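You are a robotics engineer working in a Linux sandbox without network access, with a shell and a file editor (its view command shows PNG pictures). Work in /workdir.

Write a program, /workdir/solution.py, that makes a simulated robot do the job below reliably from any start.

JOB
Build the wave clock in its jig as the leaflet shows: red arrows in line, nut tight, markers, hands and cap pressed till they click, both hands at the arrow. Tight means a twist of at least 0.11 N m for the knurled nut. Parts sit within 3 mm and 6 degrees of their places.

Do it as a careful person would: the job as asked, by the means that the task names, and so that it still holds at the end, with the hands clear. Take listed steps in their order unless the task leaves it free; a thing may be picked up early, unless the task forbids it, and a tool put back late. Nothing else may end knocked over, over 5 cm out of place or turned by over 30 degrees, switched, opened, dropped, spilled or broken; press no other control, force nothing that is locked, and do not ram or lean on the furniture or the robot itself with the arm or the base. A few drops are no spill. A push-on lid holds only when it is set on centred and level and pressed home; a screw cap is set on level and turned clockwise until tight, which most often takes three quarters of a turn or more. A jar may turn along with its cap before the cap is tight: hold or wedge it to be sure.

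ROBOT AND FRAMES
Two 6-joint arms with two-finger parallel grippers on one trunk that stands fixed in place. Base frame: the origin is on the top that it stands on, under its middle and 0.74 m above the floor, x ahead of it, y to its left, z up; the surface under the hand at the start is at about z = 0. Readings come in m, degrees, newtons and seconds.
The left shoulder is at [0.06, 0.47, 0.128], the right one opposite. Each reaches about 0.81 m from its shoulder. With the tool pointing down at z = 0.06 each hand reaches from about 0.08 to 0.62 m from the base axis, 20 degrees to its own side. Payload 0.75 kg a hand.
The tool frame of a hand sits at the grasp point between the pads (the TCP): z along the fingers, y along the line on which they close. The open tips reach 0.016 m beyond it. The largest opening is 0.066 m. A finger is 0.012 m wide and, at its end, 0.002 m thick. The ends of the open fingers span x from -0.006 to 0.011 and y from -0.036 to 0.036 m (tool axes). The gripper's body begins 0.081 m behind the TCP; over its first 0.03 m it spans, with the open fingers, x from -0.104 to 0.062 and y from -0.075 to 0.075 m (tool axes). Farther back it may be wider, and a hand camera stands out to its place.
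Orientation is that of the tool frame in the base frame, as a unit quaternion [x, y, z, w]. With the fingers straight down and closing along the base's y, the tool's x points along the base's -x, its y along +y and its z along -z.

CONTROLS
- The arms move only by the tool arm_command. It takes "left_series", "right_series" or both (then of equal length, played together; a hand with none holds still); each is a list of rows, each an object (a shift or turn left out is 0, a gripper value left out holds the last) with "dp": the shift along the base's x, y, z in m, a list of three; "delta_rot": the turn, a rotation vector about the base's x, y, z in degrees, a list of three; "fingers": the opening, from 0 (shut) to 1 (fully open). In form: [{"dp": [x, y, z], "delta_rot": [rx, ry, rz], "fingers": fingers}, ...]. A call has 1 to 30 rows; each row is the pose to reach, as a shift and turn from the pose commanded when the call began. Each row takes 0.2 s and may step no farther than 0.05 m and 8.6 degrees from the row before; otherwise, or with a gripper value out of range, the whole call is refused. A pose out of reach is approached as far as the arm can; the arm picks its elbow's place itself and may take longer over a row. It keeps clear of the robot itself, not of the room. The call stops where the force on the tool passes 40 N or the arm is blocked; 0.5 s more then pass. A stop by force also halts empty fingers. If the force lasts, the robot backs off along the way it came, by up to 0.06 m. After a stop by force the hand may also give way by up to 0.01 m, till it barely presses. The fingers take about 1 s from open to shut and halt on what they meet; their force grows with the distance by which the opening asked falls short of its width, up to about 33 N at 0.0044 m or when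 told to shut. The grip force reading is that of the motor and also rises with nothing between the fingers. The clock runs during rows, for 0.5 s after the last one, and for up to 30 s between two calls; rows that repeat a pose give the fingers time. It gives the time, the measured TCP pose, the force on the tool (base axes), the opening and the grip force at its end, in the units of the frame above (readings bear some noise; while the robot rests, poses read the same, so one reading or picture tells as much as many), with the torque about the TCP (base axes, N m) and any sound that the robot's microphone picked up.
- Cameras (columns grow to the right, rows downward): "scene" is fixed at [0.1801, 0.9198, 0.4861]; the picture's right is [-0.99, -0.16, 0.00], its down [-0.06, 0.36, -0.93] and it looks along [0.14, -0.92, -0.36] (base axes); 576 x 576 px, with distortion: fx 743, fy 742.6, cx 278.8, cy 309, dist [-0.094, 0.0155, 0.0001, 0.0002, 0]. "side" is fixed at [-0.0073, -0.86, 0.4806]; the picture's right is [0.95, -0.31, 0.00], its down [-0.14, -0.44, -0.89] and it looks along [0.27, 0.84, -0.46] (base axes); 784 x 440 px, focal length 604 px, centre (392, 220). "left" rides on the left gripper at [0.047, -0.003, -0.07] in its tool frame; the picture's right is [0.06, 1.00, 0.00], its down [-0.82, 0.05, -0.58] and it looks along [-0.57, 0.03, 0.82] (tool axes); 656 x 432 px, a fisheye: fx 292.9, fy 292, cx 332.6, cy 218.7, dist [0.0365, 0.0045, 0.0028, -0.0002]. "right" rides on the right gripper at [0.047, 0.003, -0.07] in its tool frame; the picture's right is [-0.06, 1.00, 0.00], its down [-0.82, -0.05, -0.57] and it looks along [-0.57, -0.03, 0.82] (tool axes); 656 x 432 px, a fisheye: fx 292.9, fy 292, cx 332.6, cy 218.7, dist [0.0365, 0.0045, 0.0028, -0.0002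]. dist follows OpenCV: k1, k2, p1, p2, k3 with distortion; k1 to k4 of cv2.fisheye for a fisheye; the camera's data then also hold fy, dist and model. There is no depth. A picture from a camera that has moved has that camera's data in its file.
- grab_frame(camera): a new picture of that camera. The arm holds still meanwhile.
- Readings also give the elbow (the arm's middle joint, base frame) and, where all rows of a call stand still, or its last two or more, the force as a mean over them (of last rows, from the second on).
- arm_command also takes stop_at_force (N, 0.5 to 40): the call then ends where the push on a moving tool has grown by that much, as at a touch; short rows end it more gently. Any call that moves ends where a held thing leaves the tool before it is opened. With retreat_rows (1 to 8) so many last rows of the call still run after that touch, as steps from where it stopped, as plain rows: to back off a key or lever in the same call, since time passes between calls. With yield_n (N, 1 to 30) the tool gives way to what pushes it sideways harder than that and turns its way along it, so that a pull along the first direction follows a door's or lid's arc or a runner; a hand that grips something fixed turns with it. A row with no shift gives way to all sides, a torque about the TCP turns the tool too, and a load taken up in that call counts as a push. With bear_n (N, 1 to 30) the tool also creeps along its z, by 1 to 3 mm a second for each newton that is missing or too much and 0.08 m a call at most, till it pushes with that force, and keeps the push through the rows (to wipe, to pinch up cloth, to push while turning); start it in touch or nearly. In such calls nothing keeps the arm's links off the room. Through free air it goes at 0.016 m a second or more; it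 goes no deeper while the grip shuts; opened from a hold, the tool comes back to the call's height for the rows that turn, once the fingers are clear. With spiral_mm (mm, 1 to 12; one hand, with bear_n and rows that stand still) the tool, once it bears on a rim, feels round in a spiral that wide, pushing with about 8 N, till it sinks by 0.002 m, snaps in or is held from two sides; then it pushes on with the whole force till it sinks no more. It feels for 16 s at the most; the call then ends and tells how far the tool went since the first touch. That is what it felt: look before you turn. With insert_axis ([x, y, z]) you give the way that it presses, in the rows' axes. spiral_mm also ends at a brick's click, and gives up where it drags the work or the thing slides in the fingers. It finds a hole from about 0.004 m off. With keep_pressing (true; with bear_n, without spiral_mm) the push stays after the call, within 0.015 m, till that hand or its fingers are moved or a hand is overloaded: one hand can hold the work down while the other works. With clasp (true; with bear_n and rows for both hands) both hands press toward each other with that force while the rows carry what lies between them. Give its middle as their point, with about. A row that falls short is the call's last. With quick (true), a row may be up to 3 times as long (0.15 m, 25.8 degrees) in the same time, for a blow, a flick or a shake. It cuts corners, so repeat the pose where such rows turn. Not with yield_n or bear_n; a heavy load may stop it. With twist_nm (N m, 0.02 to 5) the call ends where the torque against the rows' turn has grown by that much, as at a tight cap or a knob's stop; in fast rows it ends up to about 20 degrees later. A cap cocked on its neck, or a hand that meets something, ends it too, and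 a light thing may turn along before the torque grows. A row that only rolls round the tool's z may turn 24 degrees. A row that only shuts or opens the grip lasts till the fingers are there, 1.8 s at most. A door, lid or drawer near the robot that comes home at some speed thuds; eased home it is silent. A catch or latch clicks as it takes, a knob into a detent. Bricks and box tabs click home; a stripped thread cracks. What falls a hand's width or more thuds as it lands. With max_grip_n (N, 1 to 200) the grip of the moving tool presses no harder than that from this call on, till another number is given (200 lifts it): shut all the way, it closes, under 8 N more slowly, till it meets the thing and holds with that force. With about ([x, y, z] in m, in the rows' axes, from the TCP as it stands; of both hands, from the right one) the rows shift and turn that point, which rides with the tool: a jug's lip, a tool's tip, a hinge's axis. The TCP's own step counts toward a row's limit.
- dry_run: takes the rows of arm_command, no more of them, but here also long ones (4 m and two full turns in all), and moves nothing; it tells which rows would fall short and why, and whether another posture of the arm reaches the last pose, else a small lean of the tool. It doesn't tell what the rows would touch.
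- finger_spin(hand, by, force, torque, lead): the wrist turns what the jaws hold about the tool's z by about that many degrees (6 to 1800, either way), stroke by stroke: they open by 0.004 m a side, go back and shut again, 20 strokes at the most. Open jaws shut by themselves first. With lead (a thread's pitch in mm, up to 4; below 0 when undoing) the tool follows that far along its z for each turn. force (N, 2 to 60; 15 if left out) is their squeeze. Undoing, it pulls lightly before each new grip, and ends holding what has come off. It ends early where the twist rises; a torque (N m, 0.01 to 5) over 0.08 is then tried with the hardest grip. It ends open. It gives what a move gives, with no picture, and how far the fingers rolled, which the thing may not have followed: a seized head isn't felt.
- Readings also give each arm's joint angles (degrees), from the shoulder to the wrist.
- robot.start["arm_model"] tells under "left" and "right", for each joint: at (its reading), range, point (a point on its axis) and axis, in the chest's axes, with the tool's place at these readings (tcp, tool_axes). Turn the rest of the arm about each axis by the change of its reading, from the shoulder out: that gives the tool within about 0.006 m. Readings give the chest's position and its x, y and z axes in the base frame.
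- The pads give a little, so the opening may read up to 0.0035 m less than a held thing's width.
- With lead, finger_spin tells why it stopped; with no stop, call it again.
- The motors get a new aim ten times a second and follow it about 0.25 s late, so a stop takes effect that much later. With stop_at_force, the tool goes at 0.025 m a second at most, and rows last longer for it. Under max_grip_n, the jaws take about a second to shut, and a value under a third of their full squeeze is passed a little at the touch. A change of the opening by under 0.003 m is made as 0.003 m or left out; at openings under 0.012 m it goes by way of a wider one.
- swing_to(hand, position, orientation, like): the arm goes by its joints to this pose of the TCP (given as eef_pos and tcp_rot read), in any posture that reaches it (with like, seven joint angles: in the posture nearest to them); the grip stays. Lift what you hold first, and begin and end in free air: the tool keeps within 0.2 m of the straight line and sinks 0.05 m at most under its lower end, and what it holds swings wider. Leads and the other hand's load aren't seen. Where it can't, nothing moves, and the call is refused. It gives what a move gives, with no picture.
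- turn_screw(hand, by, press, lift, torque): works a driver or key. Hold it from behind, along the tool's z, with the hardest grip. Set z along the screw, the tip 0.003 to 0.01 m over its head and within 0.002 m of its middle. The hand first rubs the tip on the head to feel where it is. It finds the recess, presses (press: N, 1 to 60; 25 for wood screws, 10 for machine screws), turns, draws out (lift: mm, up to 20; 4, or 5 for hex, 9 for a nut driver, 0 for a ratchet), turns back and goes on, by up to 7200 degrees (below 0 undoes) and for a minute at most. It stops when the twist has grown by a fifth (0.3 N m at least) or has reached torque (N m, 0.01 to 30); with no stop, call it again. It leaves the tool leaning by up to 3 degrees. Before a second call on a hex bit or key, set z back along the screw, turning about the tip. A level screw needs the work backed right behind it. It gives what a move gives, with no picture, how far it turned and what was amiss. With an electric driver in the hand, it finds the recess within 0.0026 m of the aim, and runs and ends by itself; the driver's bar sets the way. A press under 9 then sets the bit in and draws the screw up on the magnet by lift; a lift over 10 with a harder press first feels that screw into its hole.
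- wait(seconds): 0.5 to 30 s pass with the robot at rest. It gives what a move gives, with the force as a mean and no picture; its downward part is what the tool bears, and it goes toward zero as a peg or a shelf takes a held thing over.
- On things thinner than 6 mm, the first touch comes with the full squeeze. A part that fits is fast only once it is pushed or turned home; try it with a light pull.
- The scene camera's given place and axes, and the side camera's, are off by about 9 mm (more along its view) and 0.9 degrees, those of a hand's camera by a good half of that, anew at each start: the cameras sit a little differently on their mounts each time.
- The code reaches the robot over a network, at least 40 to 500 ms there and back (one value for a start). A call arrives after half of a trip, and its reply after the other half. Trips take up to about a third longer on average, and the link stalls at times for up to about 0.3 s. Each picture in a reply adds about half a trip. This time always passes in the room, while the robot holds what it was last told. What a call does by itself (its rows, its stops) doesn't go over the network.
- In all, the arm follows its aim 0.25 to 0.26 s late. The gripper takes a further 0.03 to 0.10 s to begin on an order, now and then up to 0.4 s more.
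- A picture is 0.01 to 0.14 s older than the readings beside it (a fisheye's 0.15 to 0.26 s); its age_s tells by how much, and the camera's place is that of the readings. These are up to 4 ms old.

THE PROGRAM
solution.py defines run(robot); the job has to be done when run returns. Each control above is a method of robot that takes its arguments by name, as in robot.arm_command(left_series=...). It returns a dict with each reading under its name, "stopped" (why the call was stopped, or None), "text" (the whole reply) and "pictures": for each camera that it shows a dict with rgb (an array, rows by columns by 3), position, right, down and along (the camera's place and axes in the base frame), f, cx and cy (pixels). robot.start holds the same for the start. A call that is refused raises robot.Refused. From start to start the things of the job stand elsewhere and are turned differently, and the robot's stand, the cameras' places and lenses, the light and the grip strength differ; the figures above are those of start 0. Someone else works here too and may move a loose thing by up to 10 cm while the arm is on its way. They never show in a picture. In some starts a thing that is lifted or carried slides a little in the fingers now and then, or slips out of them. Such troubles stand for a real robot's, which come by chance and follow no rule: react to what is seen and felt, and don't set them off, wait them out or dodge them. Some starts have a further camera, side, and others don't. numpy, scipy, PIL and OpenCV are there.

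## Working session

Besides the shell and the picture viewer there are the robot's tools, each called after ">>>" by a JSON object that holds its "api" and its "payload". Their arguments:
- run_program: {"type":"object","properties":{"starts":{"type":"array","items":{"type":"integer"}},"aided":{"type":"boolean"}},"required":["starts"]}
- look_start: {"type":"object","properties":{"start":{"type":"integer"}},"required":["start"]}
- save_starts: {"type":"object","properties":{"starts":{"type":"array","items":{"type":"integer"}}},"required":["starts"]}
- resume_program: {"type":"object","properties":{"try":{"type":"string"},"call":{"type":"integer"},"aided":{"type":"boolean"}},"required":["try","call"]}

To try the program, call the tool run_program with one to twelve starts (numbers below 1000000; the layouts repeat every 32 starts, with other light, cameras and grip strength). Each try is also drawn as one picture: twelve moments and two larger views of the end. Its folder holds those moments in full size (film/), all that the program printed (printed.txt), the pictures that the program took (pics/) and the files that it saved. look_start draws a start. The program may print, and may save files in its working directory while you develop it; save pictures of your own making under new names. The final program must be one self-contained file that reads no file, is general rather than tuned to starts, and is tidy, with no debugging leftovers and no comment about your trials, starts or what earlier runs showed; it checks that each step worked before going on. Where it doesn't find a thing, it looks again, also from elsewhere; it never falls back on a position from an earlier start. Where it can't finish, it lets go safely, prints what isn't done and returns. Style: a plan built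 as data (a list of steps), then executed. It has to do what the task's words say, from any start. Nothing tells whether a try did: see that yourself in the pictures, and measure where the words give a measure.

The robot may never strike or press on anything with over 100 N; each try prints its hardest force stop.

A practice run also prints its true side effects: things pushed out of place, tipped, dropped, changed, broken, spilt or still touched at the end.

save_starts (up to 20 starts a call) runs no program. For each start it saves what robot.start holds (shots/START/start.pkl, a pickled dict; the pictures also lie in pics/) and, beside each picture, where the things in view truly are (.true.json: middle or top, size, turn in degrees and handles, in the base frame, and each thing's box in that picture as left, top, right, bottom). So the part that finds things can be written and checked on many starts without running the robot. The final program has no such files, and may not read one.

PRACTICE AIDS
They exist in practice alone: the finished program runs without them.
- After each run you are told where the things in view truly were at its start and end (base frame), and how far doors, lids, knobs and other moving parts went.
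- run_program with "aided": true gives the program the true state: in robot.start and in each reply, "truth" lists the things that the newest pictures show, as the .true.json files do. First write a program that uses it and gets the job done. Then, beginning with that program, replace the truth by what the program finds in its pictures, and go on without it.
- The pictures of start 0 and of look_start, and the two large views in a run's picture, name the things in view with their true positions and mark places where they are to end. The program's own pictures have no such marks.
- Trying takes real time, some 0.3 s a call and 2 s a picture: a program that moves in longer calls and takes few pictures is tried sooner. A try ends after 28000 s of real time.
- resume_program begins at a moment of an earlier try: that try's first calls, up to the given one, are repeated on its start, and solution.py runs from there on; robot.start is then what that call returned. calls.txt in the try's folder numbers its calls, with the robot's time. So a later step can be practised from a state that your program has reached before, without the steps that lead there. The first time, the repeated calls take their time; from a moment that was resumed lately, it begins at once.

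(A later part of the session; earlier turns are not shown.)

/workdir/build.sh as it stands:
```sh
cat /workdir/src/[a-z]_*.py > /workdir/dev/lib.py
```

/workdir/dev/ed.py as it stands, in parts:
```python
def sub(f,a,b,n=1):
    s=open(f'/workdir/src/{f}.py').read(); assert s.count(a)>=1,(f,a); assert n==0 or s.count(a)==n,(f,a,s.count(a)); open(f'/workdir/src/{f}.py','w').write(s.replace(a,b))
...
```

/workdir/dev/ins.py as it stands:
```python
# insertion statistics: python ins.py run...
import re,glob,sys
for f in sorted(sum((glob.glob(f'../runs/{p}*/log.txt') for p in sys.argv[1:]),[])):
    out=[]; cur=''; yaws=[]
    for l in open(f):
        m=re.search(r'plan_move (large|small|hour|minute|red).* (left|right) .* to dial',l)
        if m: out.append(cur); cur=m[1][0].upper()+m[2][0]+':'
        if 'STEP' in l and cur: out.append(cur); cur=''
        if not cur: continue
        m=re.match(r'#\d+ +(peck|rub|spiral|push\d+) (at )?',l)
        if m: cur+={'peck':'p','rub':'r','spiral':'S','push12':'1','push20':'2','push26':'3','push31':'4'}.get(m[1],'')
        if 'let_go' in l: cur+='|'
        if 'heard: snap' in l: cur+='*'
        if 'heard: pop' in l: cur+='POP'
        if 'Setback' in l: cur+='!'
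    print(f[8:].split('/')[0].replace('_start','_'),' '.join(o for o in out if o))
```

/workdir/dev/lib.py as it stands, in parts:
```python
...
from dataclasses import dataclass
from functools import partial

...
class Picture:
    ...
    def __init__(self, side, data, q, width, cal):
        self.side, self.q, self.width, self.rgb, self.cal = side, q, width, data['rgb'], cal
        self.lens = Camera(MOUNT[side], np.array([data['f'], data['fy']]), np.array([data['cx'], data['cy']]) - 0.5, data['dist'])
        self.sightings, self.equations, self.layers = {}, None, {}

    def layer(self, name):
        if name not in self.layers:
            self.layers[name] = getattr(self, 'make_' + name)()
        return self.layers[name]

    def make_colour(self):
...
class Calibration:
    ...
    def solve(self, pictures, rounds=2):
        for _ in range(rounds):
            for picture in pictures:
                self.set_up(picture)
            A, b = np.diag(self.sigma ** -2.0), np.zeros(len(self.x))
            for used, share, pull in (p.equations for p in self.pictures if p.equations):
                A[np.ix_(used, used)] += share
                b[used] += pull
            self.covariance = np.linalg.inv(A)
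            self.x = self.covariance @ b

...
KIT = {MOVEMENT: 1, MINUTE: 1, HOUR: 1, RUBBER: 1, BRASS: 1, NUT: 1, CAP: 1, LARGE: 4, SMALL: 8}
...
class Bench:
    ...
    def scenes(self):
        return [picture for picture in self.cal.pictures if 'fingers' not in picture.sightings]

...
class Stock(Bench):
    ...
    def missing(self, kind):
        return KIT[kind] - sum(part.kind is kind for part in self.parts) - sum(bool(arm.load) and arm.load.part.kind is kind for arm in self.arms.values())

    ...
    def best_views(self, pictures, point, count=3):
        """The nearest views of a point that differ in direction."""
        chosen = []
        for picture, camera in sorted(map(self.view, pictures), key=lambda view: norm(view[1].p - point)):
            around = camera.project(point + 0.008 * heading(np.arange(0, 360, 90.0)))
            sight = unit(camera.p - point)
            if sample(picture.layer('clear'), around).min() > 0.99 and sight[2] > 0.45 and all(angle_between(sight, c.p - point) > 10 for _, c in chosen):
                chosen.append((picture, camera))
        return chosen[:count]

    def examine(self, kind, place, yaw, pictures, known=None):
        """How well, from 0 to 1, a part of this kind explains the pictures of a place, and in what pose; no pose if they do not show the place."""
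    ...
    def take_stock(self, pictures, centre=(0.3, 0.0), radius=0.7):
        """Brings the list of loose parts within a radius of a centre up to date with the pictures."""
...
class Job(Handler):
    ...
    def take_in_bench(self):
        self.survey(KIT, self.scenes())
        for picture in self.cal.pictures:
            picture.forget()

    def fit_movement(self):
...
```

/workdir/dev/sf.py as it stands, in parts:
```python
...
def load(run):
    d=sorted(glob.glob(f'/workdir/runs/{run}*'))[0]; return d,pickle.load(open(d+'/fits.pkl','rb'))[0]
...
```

```bash
cd /workdir; for s in 35 38 45 48 34; do echo == $s; ls -la runs/040_start$s | head -30; tail -3 runs/040_start$s/log.txt | cut -c1-200; tail -3 runs/040_start$s/calls.txt 2>/dev/null| cut -c1-200; done; dmesg 2>/dev/null | tail; cat /sys/fs/cgroup/memory.max /sys/fs/cgroup/memory.events /sys/fs/cgroup/memory.peak 2>/dev/null; cat dev/hx.py; df -h /workdir
```

```text
== 35
total 26592
drwxr-xr-x  4 agent agent     4096 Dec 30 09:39 .
drwxr-xr-x 91 agent agent     4096 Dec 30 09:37 ..
drwxr-xr-x  2 agent agent     4096 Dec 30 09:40 .link
-rw-r--r--  1 agent agent    17628 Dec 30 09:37 ck_0.pkl
-rw-r--r--  1 agent agent    27742 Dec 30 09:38 ck_1.pkl
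-rw-r--r--  1 agent agent 27100113 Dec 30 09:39 ck_2.pkl
-rw-r--r--  1 agent agent      928 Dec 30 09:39 log.txt
drwxr-xr-x  2 agent agent     4096 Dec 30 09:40 pics
-rw-r--r--  1 agent agent        0 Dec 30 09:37 printed.txt
-rw-r--r--  1 agent agent    47155 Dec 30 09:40 replies.txt
-rw-r--r--  1 agent agent       92 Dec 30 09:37 solution.py
#43   fit find_landmark board_shape d [1.5, 1.6, 0.4] [-0.  -0.3  2.7] sup 1.00/90 -> [289.5, -186.4, 0.4] yaw-91.3 tilt0.3
#69 DONE 2 clock 172.5
#69 STEP 3 parts found
== 38
total 26544
drwxr-xr-x  4 agent agent     4096 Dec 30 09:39 .
drwxr-xr-x 91 agent agent     4096 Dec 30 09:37 ..
drwxr-xr-x  2 agent agent     4096 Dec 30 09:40 .link
-rw-r--r--  1 agent agent    17622 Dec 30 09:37 ck_0.pkl
-rw-r--r--  1 agent agent    27745 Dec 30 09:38 ck_1.pkl
-rw-r--r--  1 agent agent 27051105 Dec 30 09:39 ck_2.pkl
-rw-r--r--  1 agent agent      943 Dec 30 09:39 log.txt
drwxr-xr-x  2 agent agent     4096 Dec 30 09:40 pics
-rw-r--r--  1 agent agent        0 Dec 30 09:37 printed.txt
-rw-r--r--  1 agent agent    47939 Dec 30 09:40 replies.txt
-rw-r--r--  1 agent agent       92 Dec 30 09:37 solution.py
#44   fit find_landmark board_shape d [-0.2, -1.5, 0.2] [ 0.2  0.2 -1.6] sup 0.71/64 -> [295.8, -189.5, 0.2] yaw-87.6 tilt0.3
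#70 DONE 2 clock 166.7
#70 STEP 3 parts found
== 45
total 26572
drwxr-xr-x  4 agent agent     4096 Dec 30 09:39 .
drwxr-xr-x 91 agent agent     4096 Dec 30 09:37 ..
drwxr-xr-x  2 agent agent     4096 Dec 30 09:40 .link
-rw-r--r--  1 agent agent    17625 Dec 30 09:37 ck_0.pkl
-rw-r--r--  1 agent agent    27741 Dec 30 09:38 ck_1.pkl
-rw-r--r--  1 agent agent 27080964 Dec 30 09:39 ck_2.pkl
-rw-r--r--  1 agent agent      934 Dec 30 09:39 log.txt
drwxr-xr-x  2 agent agent     4096 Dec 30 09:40 pics
-rw-r--r--  1 agent agent        0 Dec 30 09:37 printed.txt
-rw-r--r--  1 agent agent    48177 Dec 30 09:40 replies.txt
-rw-r--r--  1 agent agent       92 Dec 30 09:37 solution.py
#44   fit find_landmark board_shape d [-1.8, 1.5, 0.8] [0.1 0.  2.1] sup 0.71/56 -> [254.2, -142.5, 0.8] yaw-95.9 tilt0.1
#70 DONE 2 clock 175.5
#70 STEP 3 parts found
== 48
total 26568
drwxr-xr-x  4 agent agent     4096 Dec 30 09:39 .
drwxr-xr-x 91 agent agent     4096 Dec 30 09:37 ..
drwxr-xr-x  2 agent agent     4096 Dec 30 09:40 .link
-rw-r--r--  1 agent agent    17621 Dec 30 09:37 ck_0.pkl
-rw-r--r--  1 agent agent    27736 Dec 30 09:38 ck_1.pkl
-rw-r--r--  1 agent agent 27075290 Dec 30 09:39 ck_2.pkl
-rw-r--r--  1 agent agent      937 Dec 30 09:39 log.txt
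drwxr-xr-x  2 agent agent     4096 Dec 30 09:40 pics
-rw-r--r--  1 agent agent        0 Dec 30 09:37 printed.txt
-rw-r--r--  1 agent agent    47203 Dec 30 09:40 replies.txt
-rw-r--r--  1 agent agent       92 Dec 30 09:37 solution.py
#43   fit find_landmark board_shape d [-0.8, 0.9, 0.4] [-0.2  0.2  2.8] sup 0.78/67 -> [251.2, -143.1, 0.4] yaw-91.2 tilt0.3
#69 DONE 2 clock 178.4
#69 STEP 3 parts found
== 34
total 29408
drwxr-xr-x  4 agent agent     4096 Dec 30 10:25 .
drwxr-xr-x 91 agent agent     4096 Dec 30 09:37 ..
-rw-r--r--  1 agent agent    22077 Jan  1  1970 calls.txt
-rw-r--r--  1 agent agent    17616 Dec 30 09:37 ck_0.pkl
-rw-r--r--  1 agent agent    27734 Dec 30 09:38 ck_1.pkl
-rw-r--r--  1 agent agent    44261 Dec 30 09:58 ck_10.pkl
-rw-r--r--  1 agent agent    44265 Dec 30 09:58 ck_11.pkl
-rw-r--r--  1 agent agent    44454 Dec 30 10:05 ck_12.pkl
-rw-r--r--  1 agent agent    44269 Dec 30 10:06 ck_13.pkl
-rw-r--r--  1 agent agent    44271 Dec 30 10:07 ck_14.pkl
-rw-r--r--  1 agent agent    44265 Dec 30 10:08 ck_15.pkl
-rw-r--r--  1 agent agent    44273 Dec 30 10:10 ck_16.pkl
-rw-r--r--  1 agent agent    44270 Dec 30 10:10 ck_17.pkl
-rw-r--r--  1 agent agent    44268 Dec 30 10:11 ck_18.pkl
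-rw-r--r--  1 agent agent    44268 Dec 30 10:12 ck_19.pkl
-rw-r--r--  1 agent agent 26985676 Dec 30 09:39 ck_2.pkl
-rw-r--r--  1 agent agent    44267 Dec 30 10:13 ck_20.pkl
-rw-r--r--  1 agent agent    44262 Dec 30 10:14 ck_21.pkl
-rw-r--r--  1 agent agent    44272 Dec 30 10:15 ck_22.pkl
-rw-r--r--  1 agent agent    44269 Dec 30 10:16 ck_23.pkl
-rw-r--r--  1 agent agent    44265 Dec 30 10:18 ck_24.pkl
-rw-r--r--  1 agent agent    44459 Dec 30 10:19 ck_25.pkl
-rw-r--r--  1 agent agent    44460 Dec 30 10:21 ck_26.pkl
-rw-r--r--  1 agent agent    44462 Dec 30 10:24 ck_27.pkl
-rw-r--r--  1 agent agent    44468 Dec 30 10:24 ck_28.pkl
-rw-r--r--  1 agent agent    44440 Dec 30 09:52 ck_3.pkl
-rw-r--r--  1 agent agent    44434 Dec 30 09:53 ck_4.pkl
-rw-r--r--  1 agent agent    44244 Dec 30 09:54 ck_5.pkl
-rw-r--r--  1 agent agent    44246 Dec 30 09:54 ck_6.pkl
#909   fit check_clock minute hand d [-0.7, 0.1, 0.1] [-0.   0.1  0.3] sup 0.57/210 -> [300.8, 100.6, 72.3] yaw0.1 tilt0.1
#909   fit check_clock red cap d [-0.4, 0.3, 0.0] [-0.1 -0.  -0. ] sup 0.94/87 -> [301.1, 100.9, 80.1] yaw60.1 tilt0.1
#909 DONE 28 clock 2343.5
909 2343.9 s grab_frame
910 2349.9 s arm_command
911 2351.6 s arm_command
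# practice harness
import sys,time,pickle,os
from lib import *
import lib
class Rec:
    def __init__(s,r,n=0): s.r=r; s.start=r.start; s.n=n; s.Refused=r.Refused; s.f=open('replies.txt','w')
    def __getattr__(s,name):
        def f(**k):
            o=getattr(s.r,name)(**k); s.n+=1
            if name!='grab_frame':
                opts={a:b for a,b in k.items() if 'series' not in a}; s.f.write(f'#{s.n} {name} {opts} {[len(b) for a,b in k.items() if "series" in a]}\n{o["text"]}\n'); s.f.flush()
            return o
        return f
def save(name,robot,state,arms):
    for a in arms.values(): a.robot=None
    for p in arms['left'].cal.pictures: p.forget()
    pickle.dump((robot.n,state),open(f'ck_{name}.pkl','wb'))
    for a in arms.values(): a.robot=robot
    print('checkpoint',name,'call',robot.n)
def load(path,robot):
    n,state=pickle.load(open(path,'rb')); return Rec(robot,n),state
TOUR=[(0.2,-22,0,0),(0.2,10,70,-20),(0.2,5,-70,20),(0.18,25,0,35),(0.2,-10,100,40),(0.17,20,-20,-40)]
def calibrate(A,cal):
    L,R=A['left'],A['right']
    for a in A.values():
        a.go(Pose([0.33,SHOULDER[a.side][1]*0.9,0.24],attitude(0,-15,0)),opening=0.066,rest=2)
        for w in (0.066,0.018):
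            a.fingers(w,5); cal.absorb(a.look(),['fingers'])
        a.fingers(0.066,2)
    def first(p,kind,region):
        pose,sc=spot_landmark(cal,[p],kind,lambda c:(c[...,0]>region[0])&(c[...,0]<region[1])&(c[...,1]>region[2])&(c[...,1]<region[3]))
        if kind in BOARDS: cal.add_landmark(kind,partial(board_shape,kind),pose); cal.absorb(p,[kind]); return
        pose=fit_shape(partial(dial_shape,hours=(),centre=False) if kind=='dial' else partial(jig_shape,turned=False),pose,(20,20,.01,.01,.01,.01),[(p,cal.camera(p))],0.02).pose
        yaw=spot_arrow(cal,[p],pose.p+Z*0.006*(kind=='jig'),0.07 if kind=='dial' else 0.13); print(kind,sc,pose.p,yaw)
        cal.add_landmark(kind,dial_shape if kind=='dial' else jig_shape,level(pose.p,yaw)); cal.absorb(p,[kind],8)
    def tour(a,T,names,views):
        for v in views:
            g=a.view_of(T,*v)
            if g.p[2]<0.11: g=g.shifted(Z*(0.11-g.p[2]))
            if g.p[0]>0.45 or g([-0.1,0,-0.08])[0]>0.56 or norm(g.p[:2])<0.22 or a.way(a.pose,g) is None: continue
            a.go(g,rest=2); p=a.look(); cal.absorb(p,names); p.forget()
    L.go(L.view_of(np.array([0.27,0.31,0.04]),0.33,-5),rest=2); first(L.look(),'dial',(0.05,0.5,0.15,0.5))
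    tour(L,cal.landmark('dial').p,['dial'],TOUR)
    L.go(L.view_of(np.array([0.29,0.05,0.02]),0.35,-5),rest=2); first(L.look(),'jig',(0.1,0.5,-0.1,0.2))
    tour(L,cal.landmark('jig').p+Z*0.02,['jig','dial'],TOUR)
    L.go(Pose([0.27,0.33,0.2],attitude(-30)))
    R.go(R.view_of(np.array([0.3,-0.19,0.01]),0.37,-10),rest=2); p=R.look(); first(p,'rack',(0.1,0.45,-0.4,-0.05)); first(p,'tray',(cal.landmark('rack').p[0]+0.06,0.6,-0.4,-0.05))
    tour(R,(cal.landmark('rack').p+cal.landmark('tray').p)/2,['rack','tray'],TOUR)
    tour(R,cal.landmark('rack').p,['rack','tray','jig'],TOUR[:3])
    tour(R,cal.landmark('jig').p+Z*0.02,['rack','tray','jig'],TOUR)
    for p in cal.pictures:
        if 'fingers' not in p.sightings: cal.absorb(p,['rack','tray','jig','dial']); p.forget()
    cal.solve(cal.pictures)
def to_mine(cal,T):
    tr={t['name']:np.array(t['centre']) for t in T}; tray=cal.landmark('tray')
    a=np.array([tr[k][:2] for k in('poured clock dial','rubber washer','brass washer','knurled nut')]); b=np.array([cal.landmark('dial').p[:2]]+[tray([x,-.025,0])[:2] for x in(-.09,-.03,.03)])
    A,B=a-a.mean(0),b-b.mean(0); yaw=np.degrees(np.arctan2((A[:,0]*B[:,1]-A[:,1]*B[:,0]).sum(),(A*B).sum())); P=level([0,0,0],yaw); P.p[:2]=b.mean(0)-P(np.r_[a.mean(0),0])[:2]; return P
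def mm(v): return (np.asarray(v)*1000).round(1).tolist()
def note(o):
    skip=('left_','right_','chest','clock','left joints','right joints','truth','stops so far')
    return [l for l in o['text'].split('\n') if l and not l.startswith(skip)]

TIP=0.0156
def resume(path,robot):
    robot,state=load(path,robot)
    for a in state[1].values(): a.robot=robot; a.read(robot.start)
    return robot,state
def st(a,tag,goal): print(tag,mm(a.pose.p-goal.p),turn_of(a.pose.R@goal.R.T).round(1),'F',a.force,'w',a.width,a.reply[a.side+'_grip_force'],[t[:130] for t in note(a.reply)] or '')

def hold(low,pitch=0,delta=0):
    """part pose in the tool frame; the lowest tip corner is `low` above the part's origin"""
    R=attitude(delta,pitch); x0=0.002+pitch*1e-4; up=low+(0.0086-x0)*np.sin(np.radians(max(pitch,0)))
    return Pose(Z*up-R@[x0,0,TIP],R).inverse()
def pick(a,part,H,width,tag,lift=0.03,grip=200):
    g=part@H.inverse(); a.go(Pose([*g.p[:2],max(a.pose.p[2],0.1)],g.R),opening=min(0.066,width+0.014)); a.go(g.shifted(Z*0.02),step=0.025); a.settle(g.shifted(Z*0.02),0.001,0.002)
    a.go(g,step=0.007); a.settle(g,0.0008,0.0006); st(a,tag+' down',g); a.fingers(0,6,max_grip_n=grip); st(a,tag+' shut',g); H=a.pose.inverse()@part
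    a.go(g.shifted(Z*lift),step=0.01,rest=2); return H
def inhand(a,kind,H,pics,tag,sig=(2,.3,.7,.3,2,2)):
    p=a.look(); cam=a.cal.camera(p).at(a.cal.mount(a.side)); f=fit_part(kind,H,sig,[(p,cam)]); pics[tag]=(p,cam,kind,f.pose)
    print(tag,'in hand',mm(f.pose.p-H.p),turn_of(f.pose.R@H.R.T).round(1),'sup %.2f'%f.support,f.count); return f.pose
def seen(a,kind,pose,pics,tag,sig=(2,2,.01,.01,.01,3)):
    p=a.look(); cam=a.cal.camera(p); f=fit_part(kind,pose,sig,[(p,cam)]); pics[tag]=(p,cam,kind,f.pose)
    print(tag,'seen',mm(f.pose.p-pose.p),turn_of(f.pose.R@pose.R.T).round(1),'sup %.2f'%f.support,f.count); return f.pose
def dump(pics):
    from dv import crop,sheet
    if pics: sheet([crop(p,c,k,f,*((150,1) if k in(MOVEMENT,HOUR,MINUTE) else (75,2))) for p,c,k,f in pics.values()],'/workdir/tmp/m.png',cols=4,labels=list(pics))
def inhand2(a,kind,H,pics,tag,sig=(3,.3,4,.3,3,.5)):
    p=a.look(); cam=a.cal.camera(p).at(a.cal.mount(a.side))
    f=max((fit_part(kind,H.shifted(Z*dz),sig,[(p,cam)]) for dz in (0,.005)),key=lambda f:f.count); f=fit_part(kind,f.pose,sig,[(p,cam)],0.002); pics[tag]=(p,cam,kind,f.pose)
    print(tag,'in hand',mm(f.pose.p-H.p),turn_of(f.pose.R@H.R.T).round(1),'sup %.2f'%f.support,f.count,f.sigma.round(2)); return f.pose
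Filesystem      Size  Used Avail Use% Mounted on
/dev/vda        252G  7.0G   75G   9% /
```

```bash
cd /workdir; cp -r src tmp/src_ctx11; ls runs/040_start34/pics | head -80 | tr '\n' ' '; cat runs/040_start34/pics/071_right.json 2>/dev/null | head -c 900; echo; sed -n 66,100p runs/040_start34/calls.txt | tr '\n' ';'; grep -n "forget" -r src dev/*.py | grep -v "dev/lib.py" | cut -c1-140; cat dev/ed.py
```

```text
000_left.json 000_left.png 000_right.json 000_right.png 000_scene.json 000_scene.png 000_side.json 000_side.png 003_left.json 003_left.png 006_left.json 006_left.png 009_right.json 009_right.png 012_right.json 012_right.png 015_left.json 015_left.png 017_left.json 017_left.png 020_left.json 020_left.png 024_left.json 024_left.png 027_left.json 027_left.png 031_left.json 031_left.png 034_left.json 034_left.png 037_left.json 037_left.png 040_left.json 040_left.png 044_left.json 044_left.png 047_left.json 047_left.png 050_left.json 050_left.png 052_left.json 052_left.png 056_right.json 056_right.png 059_right.json 059_right.png 062_right.json 062_right.png 066_right.json 066_right.png 070_right.json 070_right.png 073_right.json 073_right.png 075_right.json 075_right.png 079_right.json 079_right.png 081_right.json 081_right.png 084_right.json 084_right.png 086_right.json 086_right.png 089_right.json 089_right.png 091_right.json 091_right.png 094_right.json 094_right.png 096_right.json 096_right.png 098_right.json 098_right.png 101_right.json 101_right.png 103_right.json 103_right.png 106_right.json 106_right.png 
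66 172.6 s arm_command;67 172.8 s grab_frame;68 176.9 s arm_command;69 177.1 s grab_frame;70 184.1 s arm_command;71 184.2 s grab_frame;72 189.4 s arm_command;73 189.6 s grab_frame;74 193.1 s arm_command;75 193.2 s grab_frame;76 196.9 s arm_command;77 197.1 s grab_frame;78 203.1 s arm_command;79 203.3 s grab_frame;80 208.5 s arm_command;81 208.7 s grab_frame;82 213.8 s arm_command;83 214.0 s grab_frame;84 219.2 s arm_command;85 219.4 s grab_frame;86 224.7 s arm_command;87 224.8 s grab_frame;88 230.3 s arm_command;89 230.5 s grab_frame;90 235.9 s arm_command;91 236.1 s grab_frame;92 241.4 s arm_command;93 241.6 s grab_frame;94 245.2 s arm_command;95 245.6 s grab_frame;96 252.4 s arm_command;97 253.9 s arm_command;98 254.1 s grab_frame;99 259.2 s arm_command;100 259.4 s grab_frame;src/b_camera.py:240:    def forget(self):
src/i_stock.py:176:            picture.forget()
src/h_bench.py:178:            picture.forget()
src/k_job.py:48:            picture.forget()
dev/conv.py:10:    p.forget()
dev/g5.py:13:        h=p.layer('hue'); m=(h[...,0]>1.8)&(p.layer('clear')>0); n,lab,stt,cen=cv2.connectedComponentsWithStats(m.astype(np.uin
dev/g6.py:27:        for p,_ in V: p.forget()
dev/g9.py:15:for p in cal.pictures: p.forget()
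dev/hx.py:16:    for p in arms['left'].cal.pictures: p.forget()
dev/hx.py:41:            a.go(g,rest=2); p=a.look(); cal.absorb(p,names); p.forget()
dev/hx.py:52:        if 'fingers' not in p.sightings: cal.absorb(p,['rack','tray','jig','dial']); p.forget()
dev/lib_old.py:379:    def forget(self):
dev/s2.py:24:    for p in P: p.forget()
dev/tr.py:90:    for p in pics: p.forget()
def sub(f,a,b,n=1):
    s=open(f'/workdir/src/{f}.py').read(); assert s.count(a)>=1,(f,a); assert n==0 or s.count(a)==n,(f,a,s.count(a)); open(f'/workdir/src/{f}.py','w').write(s.replace(a,b))
def redef(f,name,new,indent='    '):
    """replace a whole def (with its decorators)"""
    import re
    s=open(f'/workdir/src/{f}.py').read()
    m=list(re.finditer(rf'^(?:{indent}@\w+\n)?{indent}def {name}\(.*\n(?:(?:{indent}    .*)?\n)*',s,re.M)); assert len(m)==1,(name,len(m))
    m=m[0]; old=m.group(0); tail=old[len(old.rstrip('\n')):]
    open(f'/workdir/src/{f}.py','w').write(s[:m.start()]+(new.strip('\n')+tail if new else '')+s[m.end():])
```

```bash
cd /workdir; cat > dev/mem.py <<'E'
import sys,pickle,time,resource
sys.path.insert(0,'/workdir/dev')
from lib import *
n,job=pickle.load(open(f'/workdir/runs/040_start{sys.argv[1]}/ck_2.pkl','rb'))
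P=job.scenes(); import copy
P=P+[copy.copy(p) for p in P[-14:]]
for p in P: p.layers={}
print(len(P),'rss',resource.getrusage(0).ru_maxrss//1024)
t=time.process_time(); job.take_stock(P)
print('cpu',time.process_time()-t,'rss',resource.getrusage(0).ru_maxrss//1024,{k.name:job.missing(k) for k in KIT if job.missing(k)},len(job.parts))
E
python3 dev/mem.py 34
python3 - <<'E'
import sys; sys.path.insert(0,'/workdir/dev')
from ed import *
sub('a_geometry','from functools import partial','from functools import lru_cache, partial')
sub('b_camera','''        self.sightings, self.equations, self.layers = {}, None, {}

    def layer(self, name):
        if name not in self.layers:
            self.layers[name] = getattr(self, 'make_' + name)()
        return self.layers[name]
''','''        self.sightings, self.equations = {}, None

    @lru_cache(maxsize=48)
    def layer(self, name):
        return getattr(self, 'make_' + name)()
''')
sub('b_camera','''

    def forget(self):
        self.layers = {}''','')
sub('i_stock','''        for picture in pictures:
            picture.forget()
''','')
sub('h_bench','''            picture.forget()
''','')
sub('k_job','''        for picture in self.cal.pictures:
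            picture.forget()
''','')
sub('i_stock','''                chosen.append((picture, camera))
        return chosen[:count]''','''                chosen.append((picture, camera))
            if len(chosen) == count:
                break
        return chosen''')
E
sed -i '/for p in pics: p.forget()/d' dev/tr.py
sh build.sh; python3 dev/mem.py 34
```

```text
41 rss 107
cpu 10.841552298 rss 882 {} 19
41 rss 107
cpu 11.332531188 rss 261 {} 19
```

>>> {"api": "run_program", "payload": {"starts": [35,38,42,44,45,48,53,61]}}

```text
start 35: the program ran to its end; ended at 2560 s after 1081 calls; force stops 1, the hardest at 43 N; side effects: none; picture: runs/041_start35/film.png
truly, at the start (base frame, m): clock movement middle [0.15, -0.28, 0.027], turned 168.0 degrees; poured clock dial middle [0.315, 0.283, 0.043], turned -134.0 degrees; rubber washer middle [0.401, -0.155, 0.018], turned -90.0 degrees; brass washer middle [0.401, -0.215, 0.017], turned -90.0 degrees; knurled nut middle [0.401, -0.275, 0.019], turned -90.0 degrees; large hour marker middle [0.226, -0.069, 0.008], turned 33.0 degrees; large hour marker middle [0.107, -0.005, 0.008], turned -82.0 degrees; large hour marker middle [0.076, -0.178, 0.008], turned -141.0 degrees; large hour marker middle [0.252, -0.25, 0.014], turned -90.0 degrees; small hour marker middle [0.207, 0.035, 0.008], turned 12.0 degrees; small hour marker middle [0.292, -0.17, 0.014], turned -90.0 degrees; small hour marker middle [0.292, -0.21, 0.014], turned -90.0 degrees; small hour marker middle [0.292, -0.25, 0.014], turned -90.0 degrees; small hour marker middle [0.28, -0.089, 0.008], turned -31.0 degrees; small hour marker middle [0.332, -0.17, 0.014], turned -90.0 degrees; small hour marker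 middle [0.332, -0.21, 0.014], turned -90.0 degrees
truly, at the end (base frame, m): clock movement middle [0.34, 0.034, 0.063], turned -97.0 degrees; poured clock dial middle [0.329, 0.035, 0.058], turned -97.0 degrees; rubber washer middle [0.328, 0.036, 0.053], turned -65.0 degrees; brass washer middle [0.329, 0.035, 0.062], turned -60.0 degrees; knurled nut middle [0.329, 0.036, 0.065], turned -69.0 degrees; large hour marker middle [0.424, 0.024, 0.063], turned 56.0 degrees; large hour marker middle [0.234, 0.047, 0.063], turned -59.0 degrees; large hour marker middle [0.34, 0.131, 0.063], turned -87.0 degrees; large hour marker middle [0.318, -0.06, 0.063], turned -82.0 degrees; small hour marker middle [0.271, -0.042, 0.063], turned 35.0 degrees; small hour marker middle [0.241, -0.003, 0.063], turned -82.0 degrees; small hour marker middle [0.252, 0.093, 0.063], turned -97.0 degrees; small hour marker middle [0.417, 0.073, 0.063], turned -7.0 degrees; small hour marker middle [0.406, -0.022, 0.063], turned -37.0 degrees; small hour marker middle [0.367, -0.053, 0.063], turned -156.0 degrees; small hour marker middle [0.291, 0.123, 0.063], turned -113.0 degrees
#859 Setback: the red cap has not gone in.
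#898 Setback: the red cap has not gone in.
#957 Setback: the red cap has not gone in.
#999 Setback: the red cap has not gone in.
#1061 Setback: the red cap has not gone in.
#1070 Setback: the red cap has not gone in.
gave up at 27 red cap clicked on

start 38: the program ran to its end; ended at 2089 s after 920 calls; force stops 0; side effects: none; picture: runs/041_start38/film.png
truly, at the start (base frame, m): clock movement middle [0.287, -0.346, 0.027], turned -15.0 degrees; poured clock dial middle [0.279, 0.329, 0.043], turned -115.0 degrees; rubber washer middle [0.41, -0.145, 0.018], turned -90.0 degrees; brass washer middle [0.41, -0.205, 0.017], turned -90.0 degrees; knurled nut middle [0.41, -0.265, 0.019], turned -90.0 degrees; large hour marker middle [0.163, -0.083, 0.008], turned 75.0 degrees; large hour marker middle [0.252, -0.17, 0.014], turned -90.0 degrees; large hour marker middle [0.102, -0.148, 0.008], turned -138.0 degrees; large hour marker middle [0.166, -0.303, 0.008], turned -93.0 degrees; small hour marker middle [0.384, -0.087, 0.008], turned -11.0 degrees; small hour marker middle [0.292, -0.17, 0.014], turned -90.0 degrees; small hour marker middle [0.292, -0.21, 0.014], turned -90.0 degrees; small hour marker middle [0.292, -0.25, 0.014], turned -90.0 degrees; small hour marker middle [0.37, -0.133, 0.006], turned 96.0 degrees; small hour marker middle [0.332, -0.17, 0.014], turned -90.0 degrees; small hour marker middle [0.332, -0.21, 0.014], turned -90.0 degrees
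truly, at the end (base frame, m): clock movement middle [0.361, 0.049, 0.057], turned -90.0 degrees; poured clock dial middle [0.35, 0.049, 0.052], turned -88.0 degrees; rubber washer middle [0.349, 0.049, 0.048], turned -60.0 degrees; brass washer middle [0.35, 0.049, 0.056], turned -49.0 degrees; knurled nut middle [0.35, 0.049, 0.059], turned -66.0 degrees; large hour marker middle [0.354, -0.047, 0.057], turned 48.0 degrees; large hour marker middle [0.446, 0.052, 0.057], turned -58.0 degrees; large hour marker middle [0.254, 0.046, 0.057], turned -151.0 degrees; large hour marker middle [0.347, 0.145, 0.057], turned -31.0 degrees; small hour marker middle [0.435, 0.004, 0.057], turned -39.0 degrees; small hour marker middle [0.305, -0.036, 0.057], turned -73.0 degrees; small hour marker middle [0.265, 0.094, 0.057], turned -58.0 degrees; small hour marker middle [0.395, 0.134, 0.057], turned -14.0 degrees; small hour marker middle [0.401, -0.033, 0.057], turned 53.0 degrees; small hour marker middle [0.269, -0.002, 0.057], turned -73.0 degrees; small hour marker middle [0.299, 0.13, 0.057], turned -28.0 degrees
all done, call 917

start 42: the program ran to its end; ended at 1702 s after 749 calls; force stops 0; side effects: none; picture: runs/041_start42/film.png
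truly, at the start (base frame, m): clock movement middle [0.275, -0.44, 0.027], turned -171.0 degrees; poured clock dial middle [0.302, 0.242, 0.043], turned -93.0 degrees; rubber washer middle [0.393, -0.171, 0.018], turned -97.0 degrees; brass washer middle [0.385, -0.231, 0.017], turned -97.0 degrees; knurled nut middle [0.377, -0.29, 0.019], turned -97.0 degrees; large hour marker middle [0.095, -0.024, 0.008], turned -171.0 degrees; large hour marker middle [0.142, -0.075, 0.008], turned -44.0 degrees; large hour marker middle [0.217, -0.303, 0.014], turned -91.0 degrees; large hour marker middle [0.077, -0.22, 0.008], turned -59.0 degrees; small hour marker middle [0.258, -0.224, 0.014], turned -91.0 degrees; small hour marker middle [0.244, -0.145, 0.008], turned 48.0 degrees; small hour marker middle [0.257, -0.304, 0.014], turned -91.0 degrees; small hour marker middle [0.256, -0.344, 0.014], turned -91.0 degrees; small hour marker middle [0.436, -0.067, 0.008], turned -128.0 degrees; small hour marker middle [0.298, -0.265, 0.014], turned -91.0 degrees; small hour marker middle [0.297, -0.305, 0.014], turned -91.0 degrees
truly, at the end (base frame, m): clock movement middle [0.31, -0.001, 0.057], turned -90.0 degrees; poured clock dial middle [0.3, -0.001, 0.052], turned -90.0 degrees; rubber washer middle [0.299, -0.001, 0.048], turned -59.0 degrees; brass washer middle [0.3, -0.001, 0.056], turned -52.0 degrees; knurled nut middle [0.299, -0.001, 0.059], turned -70.0 degrees; large hour marker middle [0.3, -0.097, 0.057], turned 130.0 degrees; large hour marker middle [0.396, -0.001, 0.057], turned -30.0 degrees; large hour marker middle [0.3, 0.095, 0.057], turned -121.0 degrees; large hour marker middle [0.204, -0.001, 0.057], turned -74.0 degrees; small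 hour marker middle [0.252, -0.084, 0.057], turned -91.0 degrees; small hour marker middle [0.348, -0.084, 0.057], turned 49.0 degrees; small hour marker middle [0.217, 0.047, 0.057], turned -61.0 degrees; small hour marker middle [0.383, 0.047, 0.057], turned -91.0 degrees; small hour marker middle [0.383, -0.049, 0.057], turned -127.0 degrees; small hour marker middle [0.217, -0.049, 0.057], turned -61.0 degrees; small hour marker middle [0.252, 0.082, 0.057], turned -76.0 degrees
all done, call 746

start 44: the program ran to its end; ended at 2172 s after 931 calls; force stops 0; side effects: none; picture: runs/041_start44/film.png
truly, at the start (base frame, m): clock movement middle [0.249, -0.315, 0.027], turned 20.0 degrees; poured clock dial middle [0.305, 0.4, 0.043], turned -106.0 degrees; rubber washer middle [0.368, -0.097, 0.018], turned -90.0 degrees; brass washer middle [0.367, -0.157, 0.017], turned -90.0 degrees; knurled nut middle [0.367, -0.217, 0.019], turned -90.0 degrees; large hour marker middle [0.134, 0.019, 0.008], turned 58.0 degrees; large hour marker middle [0.202, -0.12, 0.014], turned -90.0 degrees; large hour marker middle [0.053, -0.092, 0.008], turned -91.0 degrees; large hour marker middle [0.202, -0.2, 0.014], turned -90.0 degrees; small hour marker middle [0.171, 0.028, 0.008], turned 164.0 degrees; small hour marker middle [0.242, -0.12, 0.014], turned -90.0 degrees; small hour marker middle [0.242, -0.16, 0.014], turned -90.0 degrees; small hour marker middle [0.242, -0.2, 0.014], turned -90.0 degrees; small hour marker middle [0.213, -0.037, 0.008], turned -113.0 degrees; small hour marker middle [0.406, -0.01, 0.008], turned 130.0 degrees; small hour marker middle [0.282, -0.16, 0.014], turned -90.0 degrees
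truly, at the end (base frame, m): clock movement middle [0.31, 0.1, 0.057], turned -90.0 degrees; poured clock dial middle [0.3, 0.099, 0.052], turned -89.0 degrees; rubber washer middle [0.299, 0.1, 0.048], turned -57.0 degrees; brass washer middle [0.3, 0.099, 0.056], turned -53.0 degrees; knurled nut middle [0.299, 0.1, 0.059], turned -61.0 degrees; large hour marker middle [0.396, 0.1, 0.057], turned 89.0 degrees; large hour marker middle [0.301, 0.003, 0.057], turned -105.0 degrees; large hour marker middle [0.204, 0.098, 0.057], turned -79.0 degrees; large hour marker middle [0.299, 0.195, 0.057], turned -16.0 degrees; small hour marker middle [0.253, 0.015, 0.057], turned 179.0 degrees; small hour marker middle [0.217, 0.05, 0.057], turned -75.0 degrees; small hour marker middle [0.216, 0.146, 0.057], turned -120.0 degrees; small hour marker middle [0.382, 0.148, 0.057], turned -15.0 degrees; small hour marker middle [0.349, 0.016, 0.057], turned -100.0 degrees; small hour marker middle [0.383, 0.052, 0.057], turned 131.0 degrees; small hour marker middle [0.347, 0.183, 0.057], turned -88.0 degrees
all done, call 929

start 45: the program ran to its end; ended at 1423 s after 535 calls; force stops 0; side effects: none; picture: runs/041_start45/film.png
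truly, at the start (base frame, m): clock movement middle [0.246, -0.304, 0.027], turned 165.0 degrees; poured clock dial middle [0.282, 0.318, 0.043], turned -92.0 degrees; rubber washer middle [0.373, -0.123, 0.018], turned -75.0 degrees; brass washer middle [0.389, -0.181, 0.017], turned -75.0 degrees; knurled nut middle [0.404, -0.239, 0.019], turned -75.0 degrees; large hour marker middle [0.123, -0.068, 0.008], turned -94.0 degrees; large hour marker middle [0.174, -0.116, 0.008], turned 107.0 degrees; large hour marker middle [0.085, -0.096, 0.008], turned -126.0 degrees; large hour marker middle [0.007, -0.165, 0.008], turned 129.0 degrees; small hour marker middle [0.242, -0.08, 0.014], turned -90.0 degrees; small hour marker middle [0.242, -0.12, 0.014], turned -90.0 degrees; small hour marker middle [0.242, -0.16, 0.014], turned -90.0 degrees; small hour marker middle [0.242, -0.2, 0.014], turned -90.0 degrees; small hour marker middle [0.263, -0.041, 0.008], turned -109.0 degrees; small hour marker middle [0.282, -0.12, 0.014], turned -90.0 degrees; small hour marker middle [0.282, -0.16, 0.014], turned -90.0 degrees
truly, at the end (base frame, m): clock movement middle [0.311, 0.1, 0.057], turned -91.0 degrees; poured clock dial middle [0.3, 0.1, 0.052], turned -92.0 degrees; rubber washer middle [0.3, 0.1, 0.048], turned -54.0 degrees; brass washer middle [0.3, 0.1, 0.056], turned -57.0 degrees; knurled nut middle [0.3, 0.1, 0.059], turned -53.0 degrees; large hour marker middle [0.297, 0.004, 0.057], turned -66.0 degrees; large hour marker middle [0.396, 0.097, 0.057], turned -3.0 degrees; large hour marker middle [0.204, 0.103, 0.057], turned -99.0 degrees; large hour marker middle [0.007, -0.165, 0.008], turned 129.0 degrees; small hour marker middle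 [0.242, -0.08, 0.014], turned -90.0 degrees; small hour marker middle [0.242, -0.12, 0.014], turned -90.0 degrees; small hour marker middle [0.242, -0.16, 0.014], turned -90.0 degrees; small hour marker middle [0.242, -0.2, 0.014], turned -90.0 degrees; small hour marker middle [0.263, -0.041, 0.008], turned -109.0 degrees; small hour marker middle [0.282, -0.12, 0.014], turned -90.0 degrees; small hour marker middle [0.282, -0.16, 0.014], turned -90.0 degrees
#508 Setback: the left arm has no clear way to [ 0.013 -0.159  0.041].
#513 Setback: the left arm has no clear way to [ 0.013 -0.159  0.041].
#518 Setback: the left arm has no clear way to [ 0.013 -0.159  0.041].
#523 Setback: the left arm has no clear way to [ 0.013 -0.159  0.041].
#528 Setback: the left arm has no clear way to [ 0.013 -0.158  0.041].
#533 Setback: the left arm has no clear way to [ 0.013 -0.158  0.041].
gave up at 16 marker clicked in at 9

start 48: the program ran to its end; ended at 2162 s after 866 calls; force stops 0; side effects: none; picture: runs/041_start48/film.png
truly, at the start (base frame, m): clock movement middle [0.255, -0.351, 0.027], turned -162.0 degrees; poured clock dial middle [0.32, 0.358, 0.043], turned -113.0 degrees; rubber washer middle [0.381, -0.068, 0.018], turned -85.0 degrees; brass washer middle [0.386, -0.128, 0.017], turned -85.0 degrees; knurled nut middle [0.392, -0.188, 0.019], turned -85.0 degrees; large hour marker middle [0.112, 0.008, 0.008], turned -25.0 degrees; large hour marker middle [0.144, -0.082, 0.008], turned 90.0 degrees; large hour marker middle [0.024, -0.08, 0.008], turned 21.0 degrees; large hour marker middle [0.075, -0.163, 0.008], turned 78.0 degrees; small hour marker middle [0.146, 0.062, 0.008], turned -177.0 degrees; small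 hour marker middle [0.248, -0.123, 0.014], turned -93.0 degrees; small hour marker middle [0.246, -0.163, 0.014], turned -93.0 degrees; small hour marker middle [0.145, -0.208, 0.008], turned 170.0 degrees; small hour marker middle [0.249, -0.03, 0.006], turned 173.0 degrees; small hour marker middle [0.288, -0.125, 0.014], turned -93.0 degrees; small hour marker middle [0.286, -0.165, 0.014], turned -93.0 degrees
truly, at the end (base frame, m): clock movement middle [0.31, 0.1, 0.057], turned -90.0 degrees; poured clock dial middle [0.299, 0.099, 0.052], turned -87.0 degrees; rubber washer middle [0.299, 0.099, 0.048], turned -51.0 degrees; brass washer middle [0.299, 0.099, 0.056], turned -48.0 degrees; knurled nut middle [0.299, 0.1, 0.059], turned -66.0 degrees; large hour marker middle [0.395, 0.104, 0.057], turned 8.0 degrees; large hour marker middle [0.304, 0.003, 0.057], turned 79.0 degrees; large hour marker middle [0.203, 0.095, 0.057], turned 38.0 degrees; large hour marker middle [0.294, 0.195, 0.057], turned 127.0 degrees; small hour marker middle [0.255, 0.014, 0.057], turned -172.0 degrees; small hour marker middle [0.218, 0.047, 0.057], turned -75.0 degrees; small hour marker middle [0.214, 0.143, 0.057], turned -30.0 degrees; small hour marker middle [0.38, 0.151, 0.057], turned -127.0 degrees; small hour marker middle [0.384, 0.055, 0.057], turned 147.0 degrees; small hour marker middle [0.351, 0.019, 0.057], turned -89.0 degrees; small hour marker middle [0.247, 0.18, 0.057], turned -45.0 degrees
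all done, call 864

start 53: the program ran to its end; ended at 2218 s after 862 calls; force stops 0; side effects: none; picture: runs/041_start53/film.png
truly, at the start (base frame, m): clock movement middle [0.515, -0.426, 0.027], turned 108.0 degrees; poured clock dial middle [0.26, 0.246, 0.043], turned -94.0 degrees; rubber washer middle [0.456, -0.115, 0.018], turned -99.0 degrees; brass washer middle [0.447, -0.174, 0.017], turned -99.0 degrees; knurled nut middle [0.437, -0.234, 0.019], turned -99.0 degrees; large hour marker middle [0.139, 0.001, 0.008], turned 88.0 degrees; large hour marker middle [0.163, -0.058, 0.008], turned 36.0 degrees; large hour marker middle [0.177, -0.146, 0.008], turned -180.0 degrees; large hour marker middle [0.255, -0.277, 0.008], turned -15.0 degrees; small hour marker middle [0.281, -0.087, 0.008], turned 101.0 degrees; small hour marker middle [0.292, -0.17, 0.014], turned -90.0 degrees; small hour marker middle [0.292, -0.21, 0.014], turned -90.0 degrees; small hour marker middle [0.292, -0.25, 0.014], turned -90.0 degrees; small hour marker middle [0.376, -0.079, 0.006], turned -117.0 degrees; small hour marker middle [0.332, -0.17, 0.014], turned -90.0 degrees; small hour marker middle [0.332, -0.21, 0.014], turned -90.0 degrees
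truly, at the end (base frame, m): clock movement middle [0.36, 0.05, 0.057], turned -90.0 degrees; poured clock dial middle [0.35, 0.05, 0.052], turned -90.0 degrees; rubber washer middle [0.349, 0.049, 0.048], turned -52.0 degrees; brass washer middle [0.35, 0.049, 0.056], turned -51.0 degrees; knurled nut middle [0.349, 0.05, 0.059], turned -61.0 degrees; large hour marker middle [0.254, 0.05, 0.057], turned 103.0 degrees; large hour marker middle [0.446, 0.049, 0.057], turned 67.0 degrees; large hour marker middle [0.35, -0.046, 0.057], turned -180.0 degrees; large hour marker middle [0.35, 0.145, 0.057], turned 12.0 degrees; small hour marker middle [0.433, 0.001, 0.057], turned 86.0 degrees; small hour marker middle [0.302, -0.034, 0.057], turned -75.0 degrees; small hour marker middle [0.267, 0.098, 0.057], turned -46.0 degrees; small hour marker middle [0.398, 0.133, 0.057], turned -15.0 degrees; small hour marker middle [0.267, 0.002, 0.057], turned 70.0 degrees; small hour marker middle [0.398, -0.034, 0.057], turned -91.0 degrees; small hour marker middle [0.302, 0.133, 0.057], turned -15.0 degrees
all done, call 859

start 61: the program ran to its end; ended at 2042 s after 907 calls; force stops 0; side effects: none; picture: runs/041_start61/film.png
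truly, at the start (base frame, m): clock movement middle [0.318, -0.347, 0.027], turned -7.0 degrees; poured clock dial middle [0.348, 0.269, 0.043], turned -112.0 degrees; rubber washer middle [0.41, -0.145, 0.018], turned -90.0 degrees; brass washer middle [0.41, -0.205, 0.017], turned -90.0 degrees; knurled nut middle [0.41, -0.265, 0.019], turned -90.0 degrees; large hour marker middle [0.207, -0.046, 0.008], turned 50.0 degrees; large hour marker middle [0.096, -0.099, 0.008], turned -36.0 degrees; large hour marker middle [0.252, -0.21, 0.014], turned -90.0 degrees; large hour marker middle [0.158, -0.1, 0.008], turned -172.0 degrees; small hour marker middle [0.275, 0.058, 0.014], turned -136.0 degrees; small hour marker middle [0.292, -0.17, 0.014], turned -90.0 degrees; small hour marker middle [0.292, -0.21, 0.014], turned -90.0 degrees; small hour marker middle [0.292, -0.25, 0.014], turned -90.0 degrees; small hour marker middle [0.249, -0.06, 0.008], turned 109.0 degrees; small hour marker middle [0.343, -0.088, 0.006], turned -176.0 degrees; small hour marker middle [0.332, -0.21, 0.014], turned -90.0 degrees
truly, at the end (base frame, m): clock movement middle [0.361, 0.05, 0.057], turned -89.0 degrees; poured clock dial middle [0.35, 0.05, 0.052], turned -87.0 degrees; rubber washer middle [0.35, 0.05, 0.048], turned -59.0 degrees; brass washer middle [0.351, 0.05, 0.056], turned -58.0 degrees; knurled nut middle [0.35, 0.05, 0.059], turned -59.0 degrees; large hour marker middle [0.446, 0.055, 0.057], turned 82.0 degrees; large hour marker middle [0.346, 0.146, 0.057], turned -3.0 degrees; large hour marker middle [0.355, -0.046, 0.057], turned -88.0 degrees; large hour marker middle [0.254, 0.045, 0.057], turned -170.0 degrees; small hour marker middle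 [0.306, -0.035, 0.057], turned -179.0 degrees; small hour marker middle [0.27, -0.002, 0.057], turned -87.0 degrees; small hour marker middle [0.265, 0.094, 0.057], turned -28.0 degrees; small hour marker middle [0.431, 0.102, 0.057], turned 2.0 degrees; small hour marker middle [0.402, -0.031, 0.057], turned 97.0 degrees; small hour marker middle [0.436, 0.006, 0.057], turned -91.0 degrees; small hour marker middle [0.298, 0.131, 0.057], turned -28.0 degrees
#574 Setback: the small marker is no longer where it was seen.
#885 Setback: the minute hand lies where no hand can take it.
#889 Setback: the minute hand lies where no hand can take it.
#893 Setback: the minute hand lies where no hand can take it.
#897 Setback: the minute hand lies where no hand can take it.
#901 Setback: the minute hand lies where no hand can take it.
#905 Setback: the minute hand lies where no hand can take it.
gave up at 26 minute hand clicked on
```

```bash
cd /workdir; cat dev/lg.sh; python3 dev/ins.py 041 | cut -c1-420; grep -n "STEP 2[5-7]" runs/041_start35/log.txt
```

```text
# sh lg.sh run [from-step [to-step]] : condensed log
f=$(ls -d /workdir/runs/$1*|head -1)/log.txt
awk -v a="STEP ${2:-0} " -v b="STEP ${3:-99} " 'index($0,a){f=1} index($0,b){f=0} f' $f | grep -v -E 'examine|DONE|board_shape' | sed -E "s/the (left|right) tool went since the first touch/went/; s/, 'stopped in row.*\] at / at /; s/stopped in row [0-9]+ \((left|right) hand\): //; s/; the commanded pose is now the measured one//; s/ cpu[0-9.]+//; s/ +/ /g; s/ marker//; s/gripyaw lean/lean/; s/, / /g" | cut -c1-${W:-170}
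301:#714 STEP 25 hour hand clicked on
324:#761 STEP 26 minute hand clicked on
348:#811 STEP 27 red cap clicked on
```

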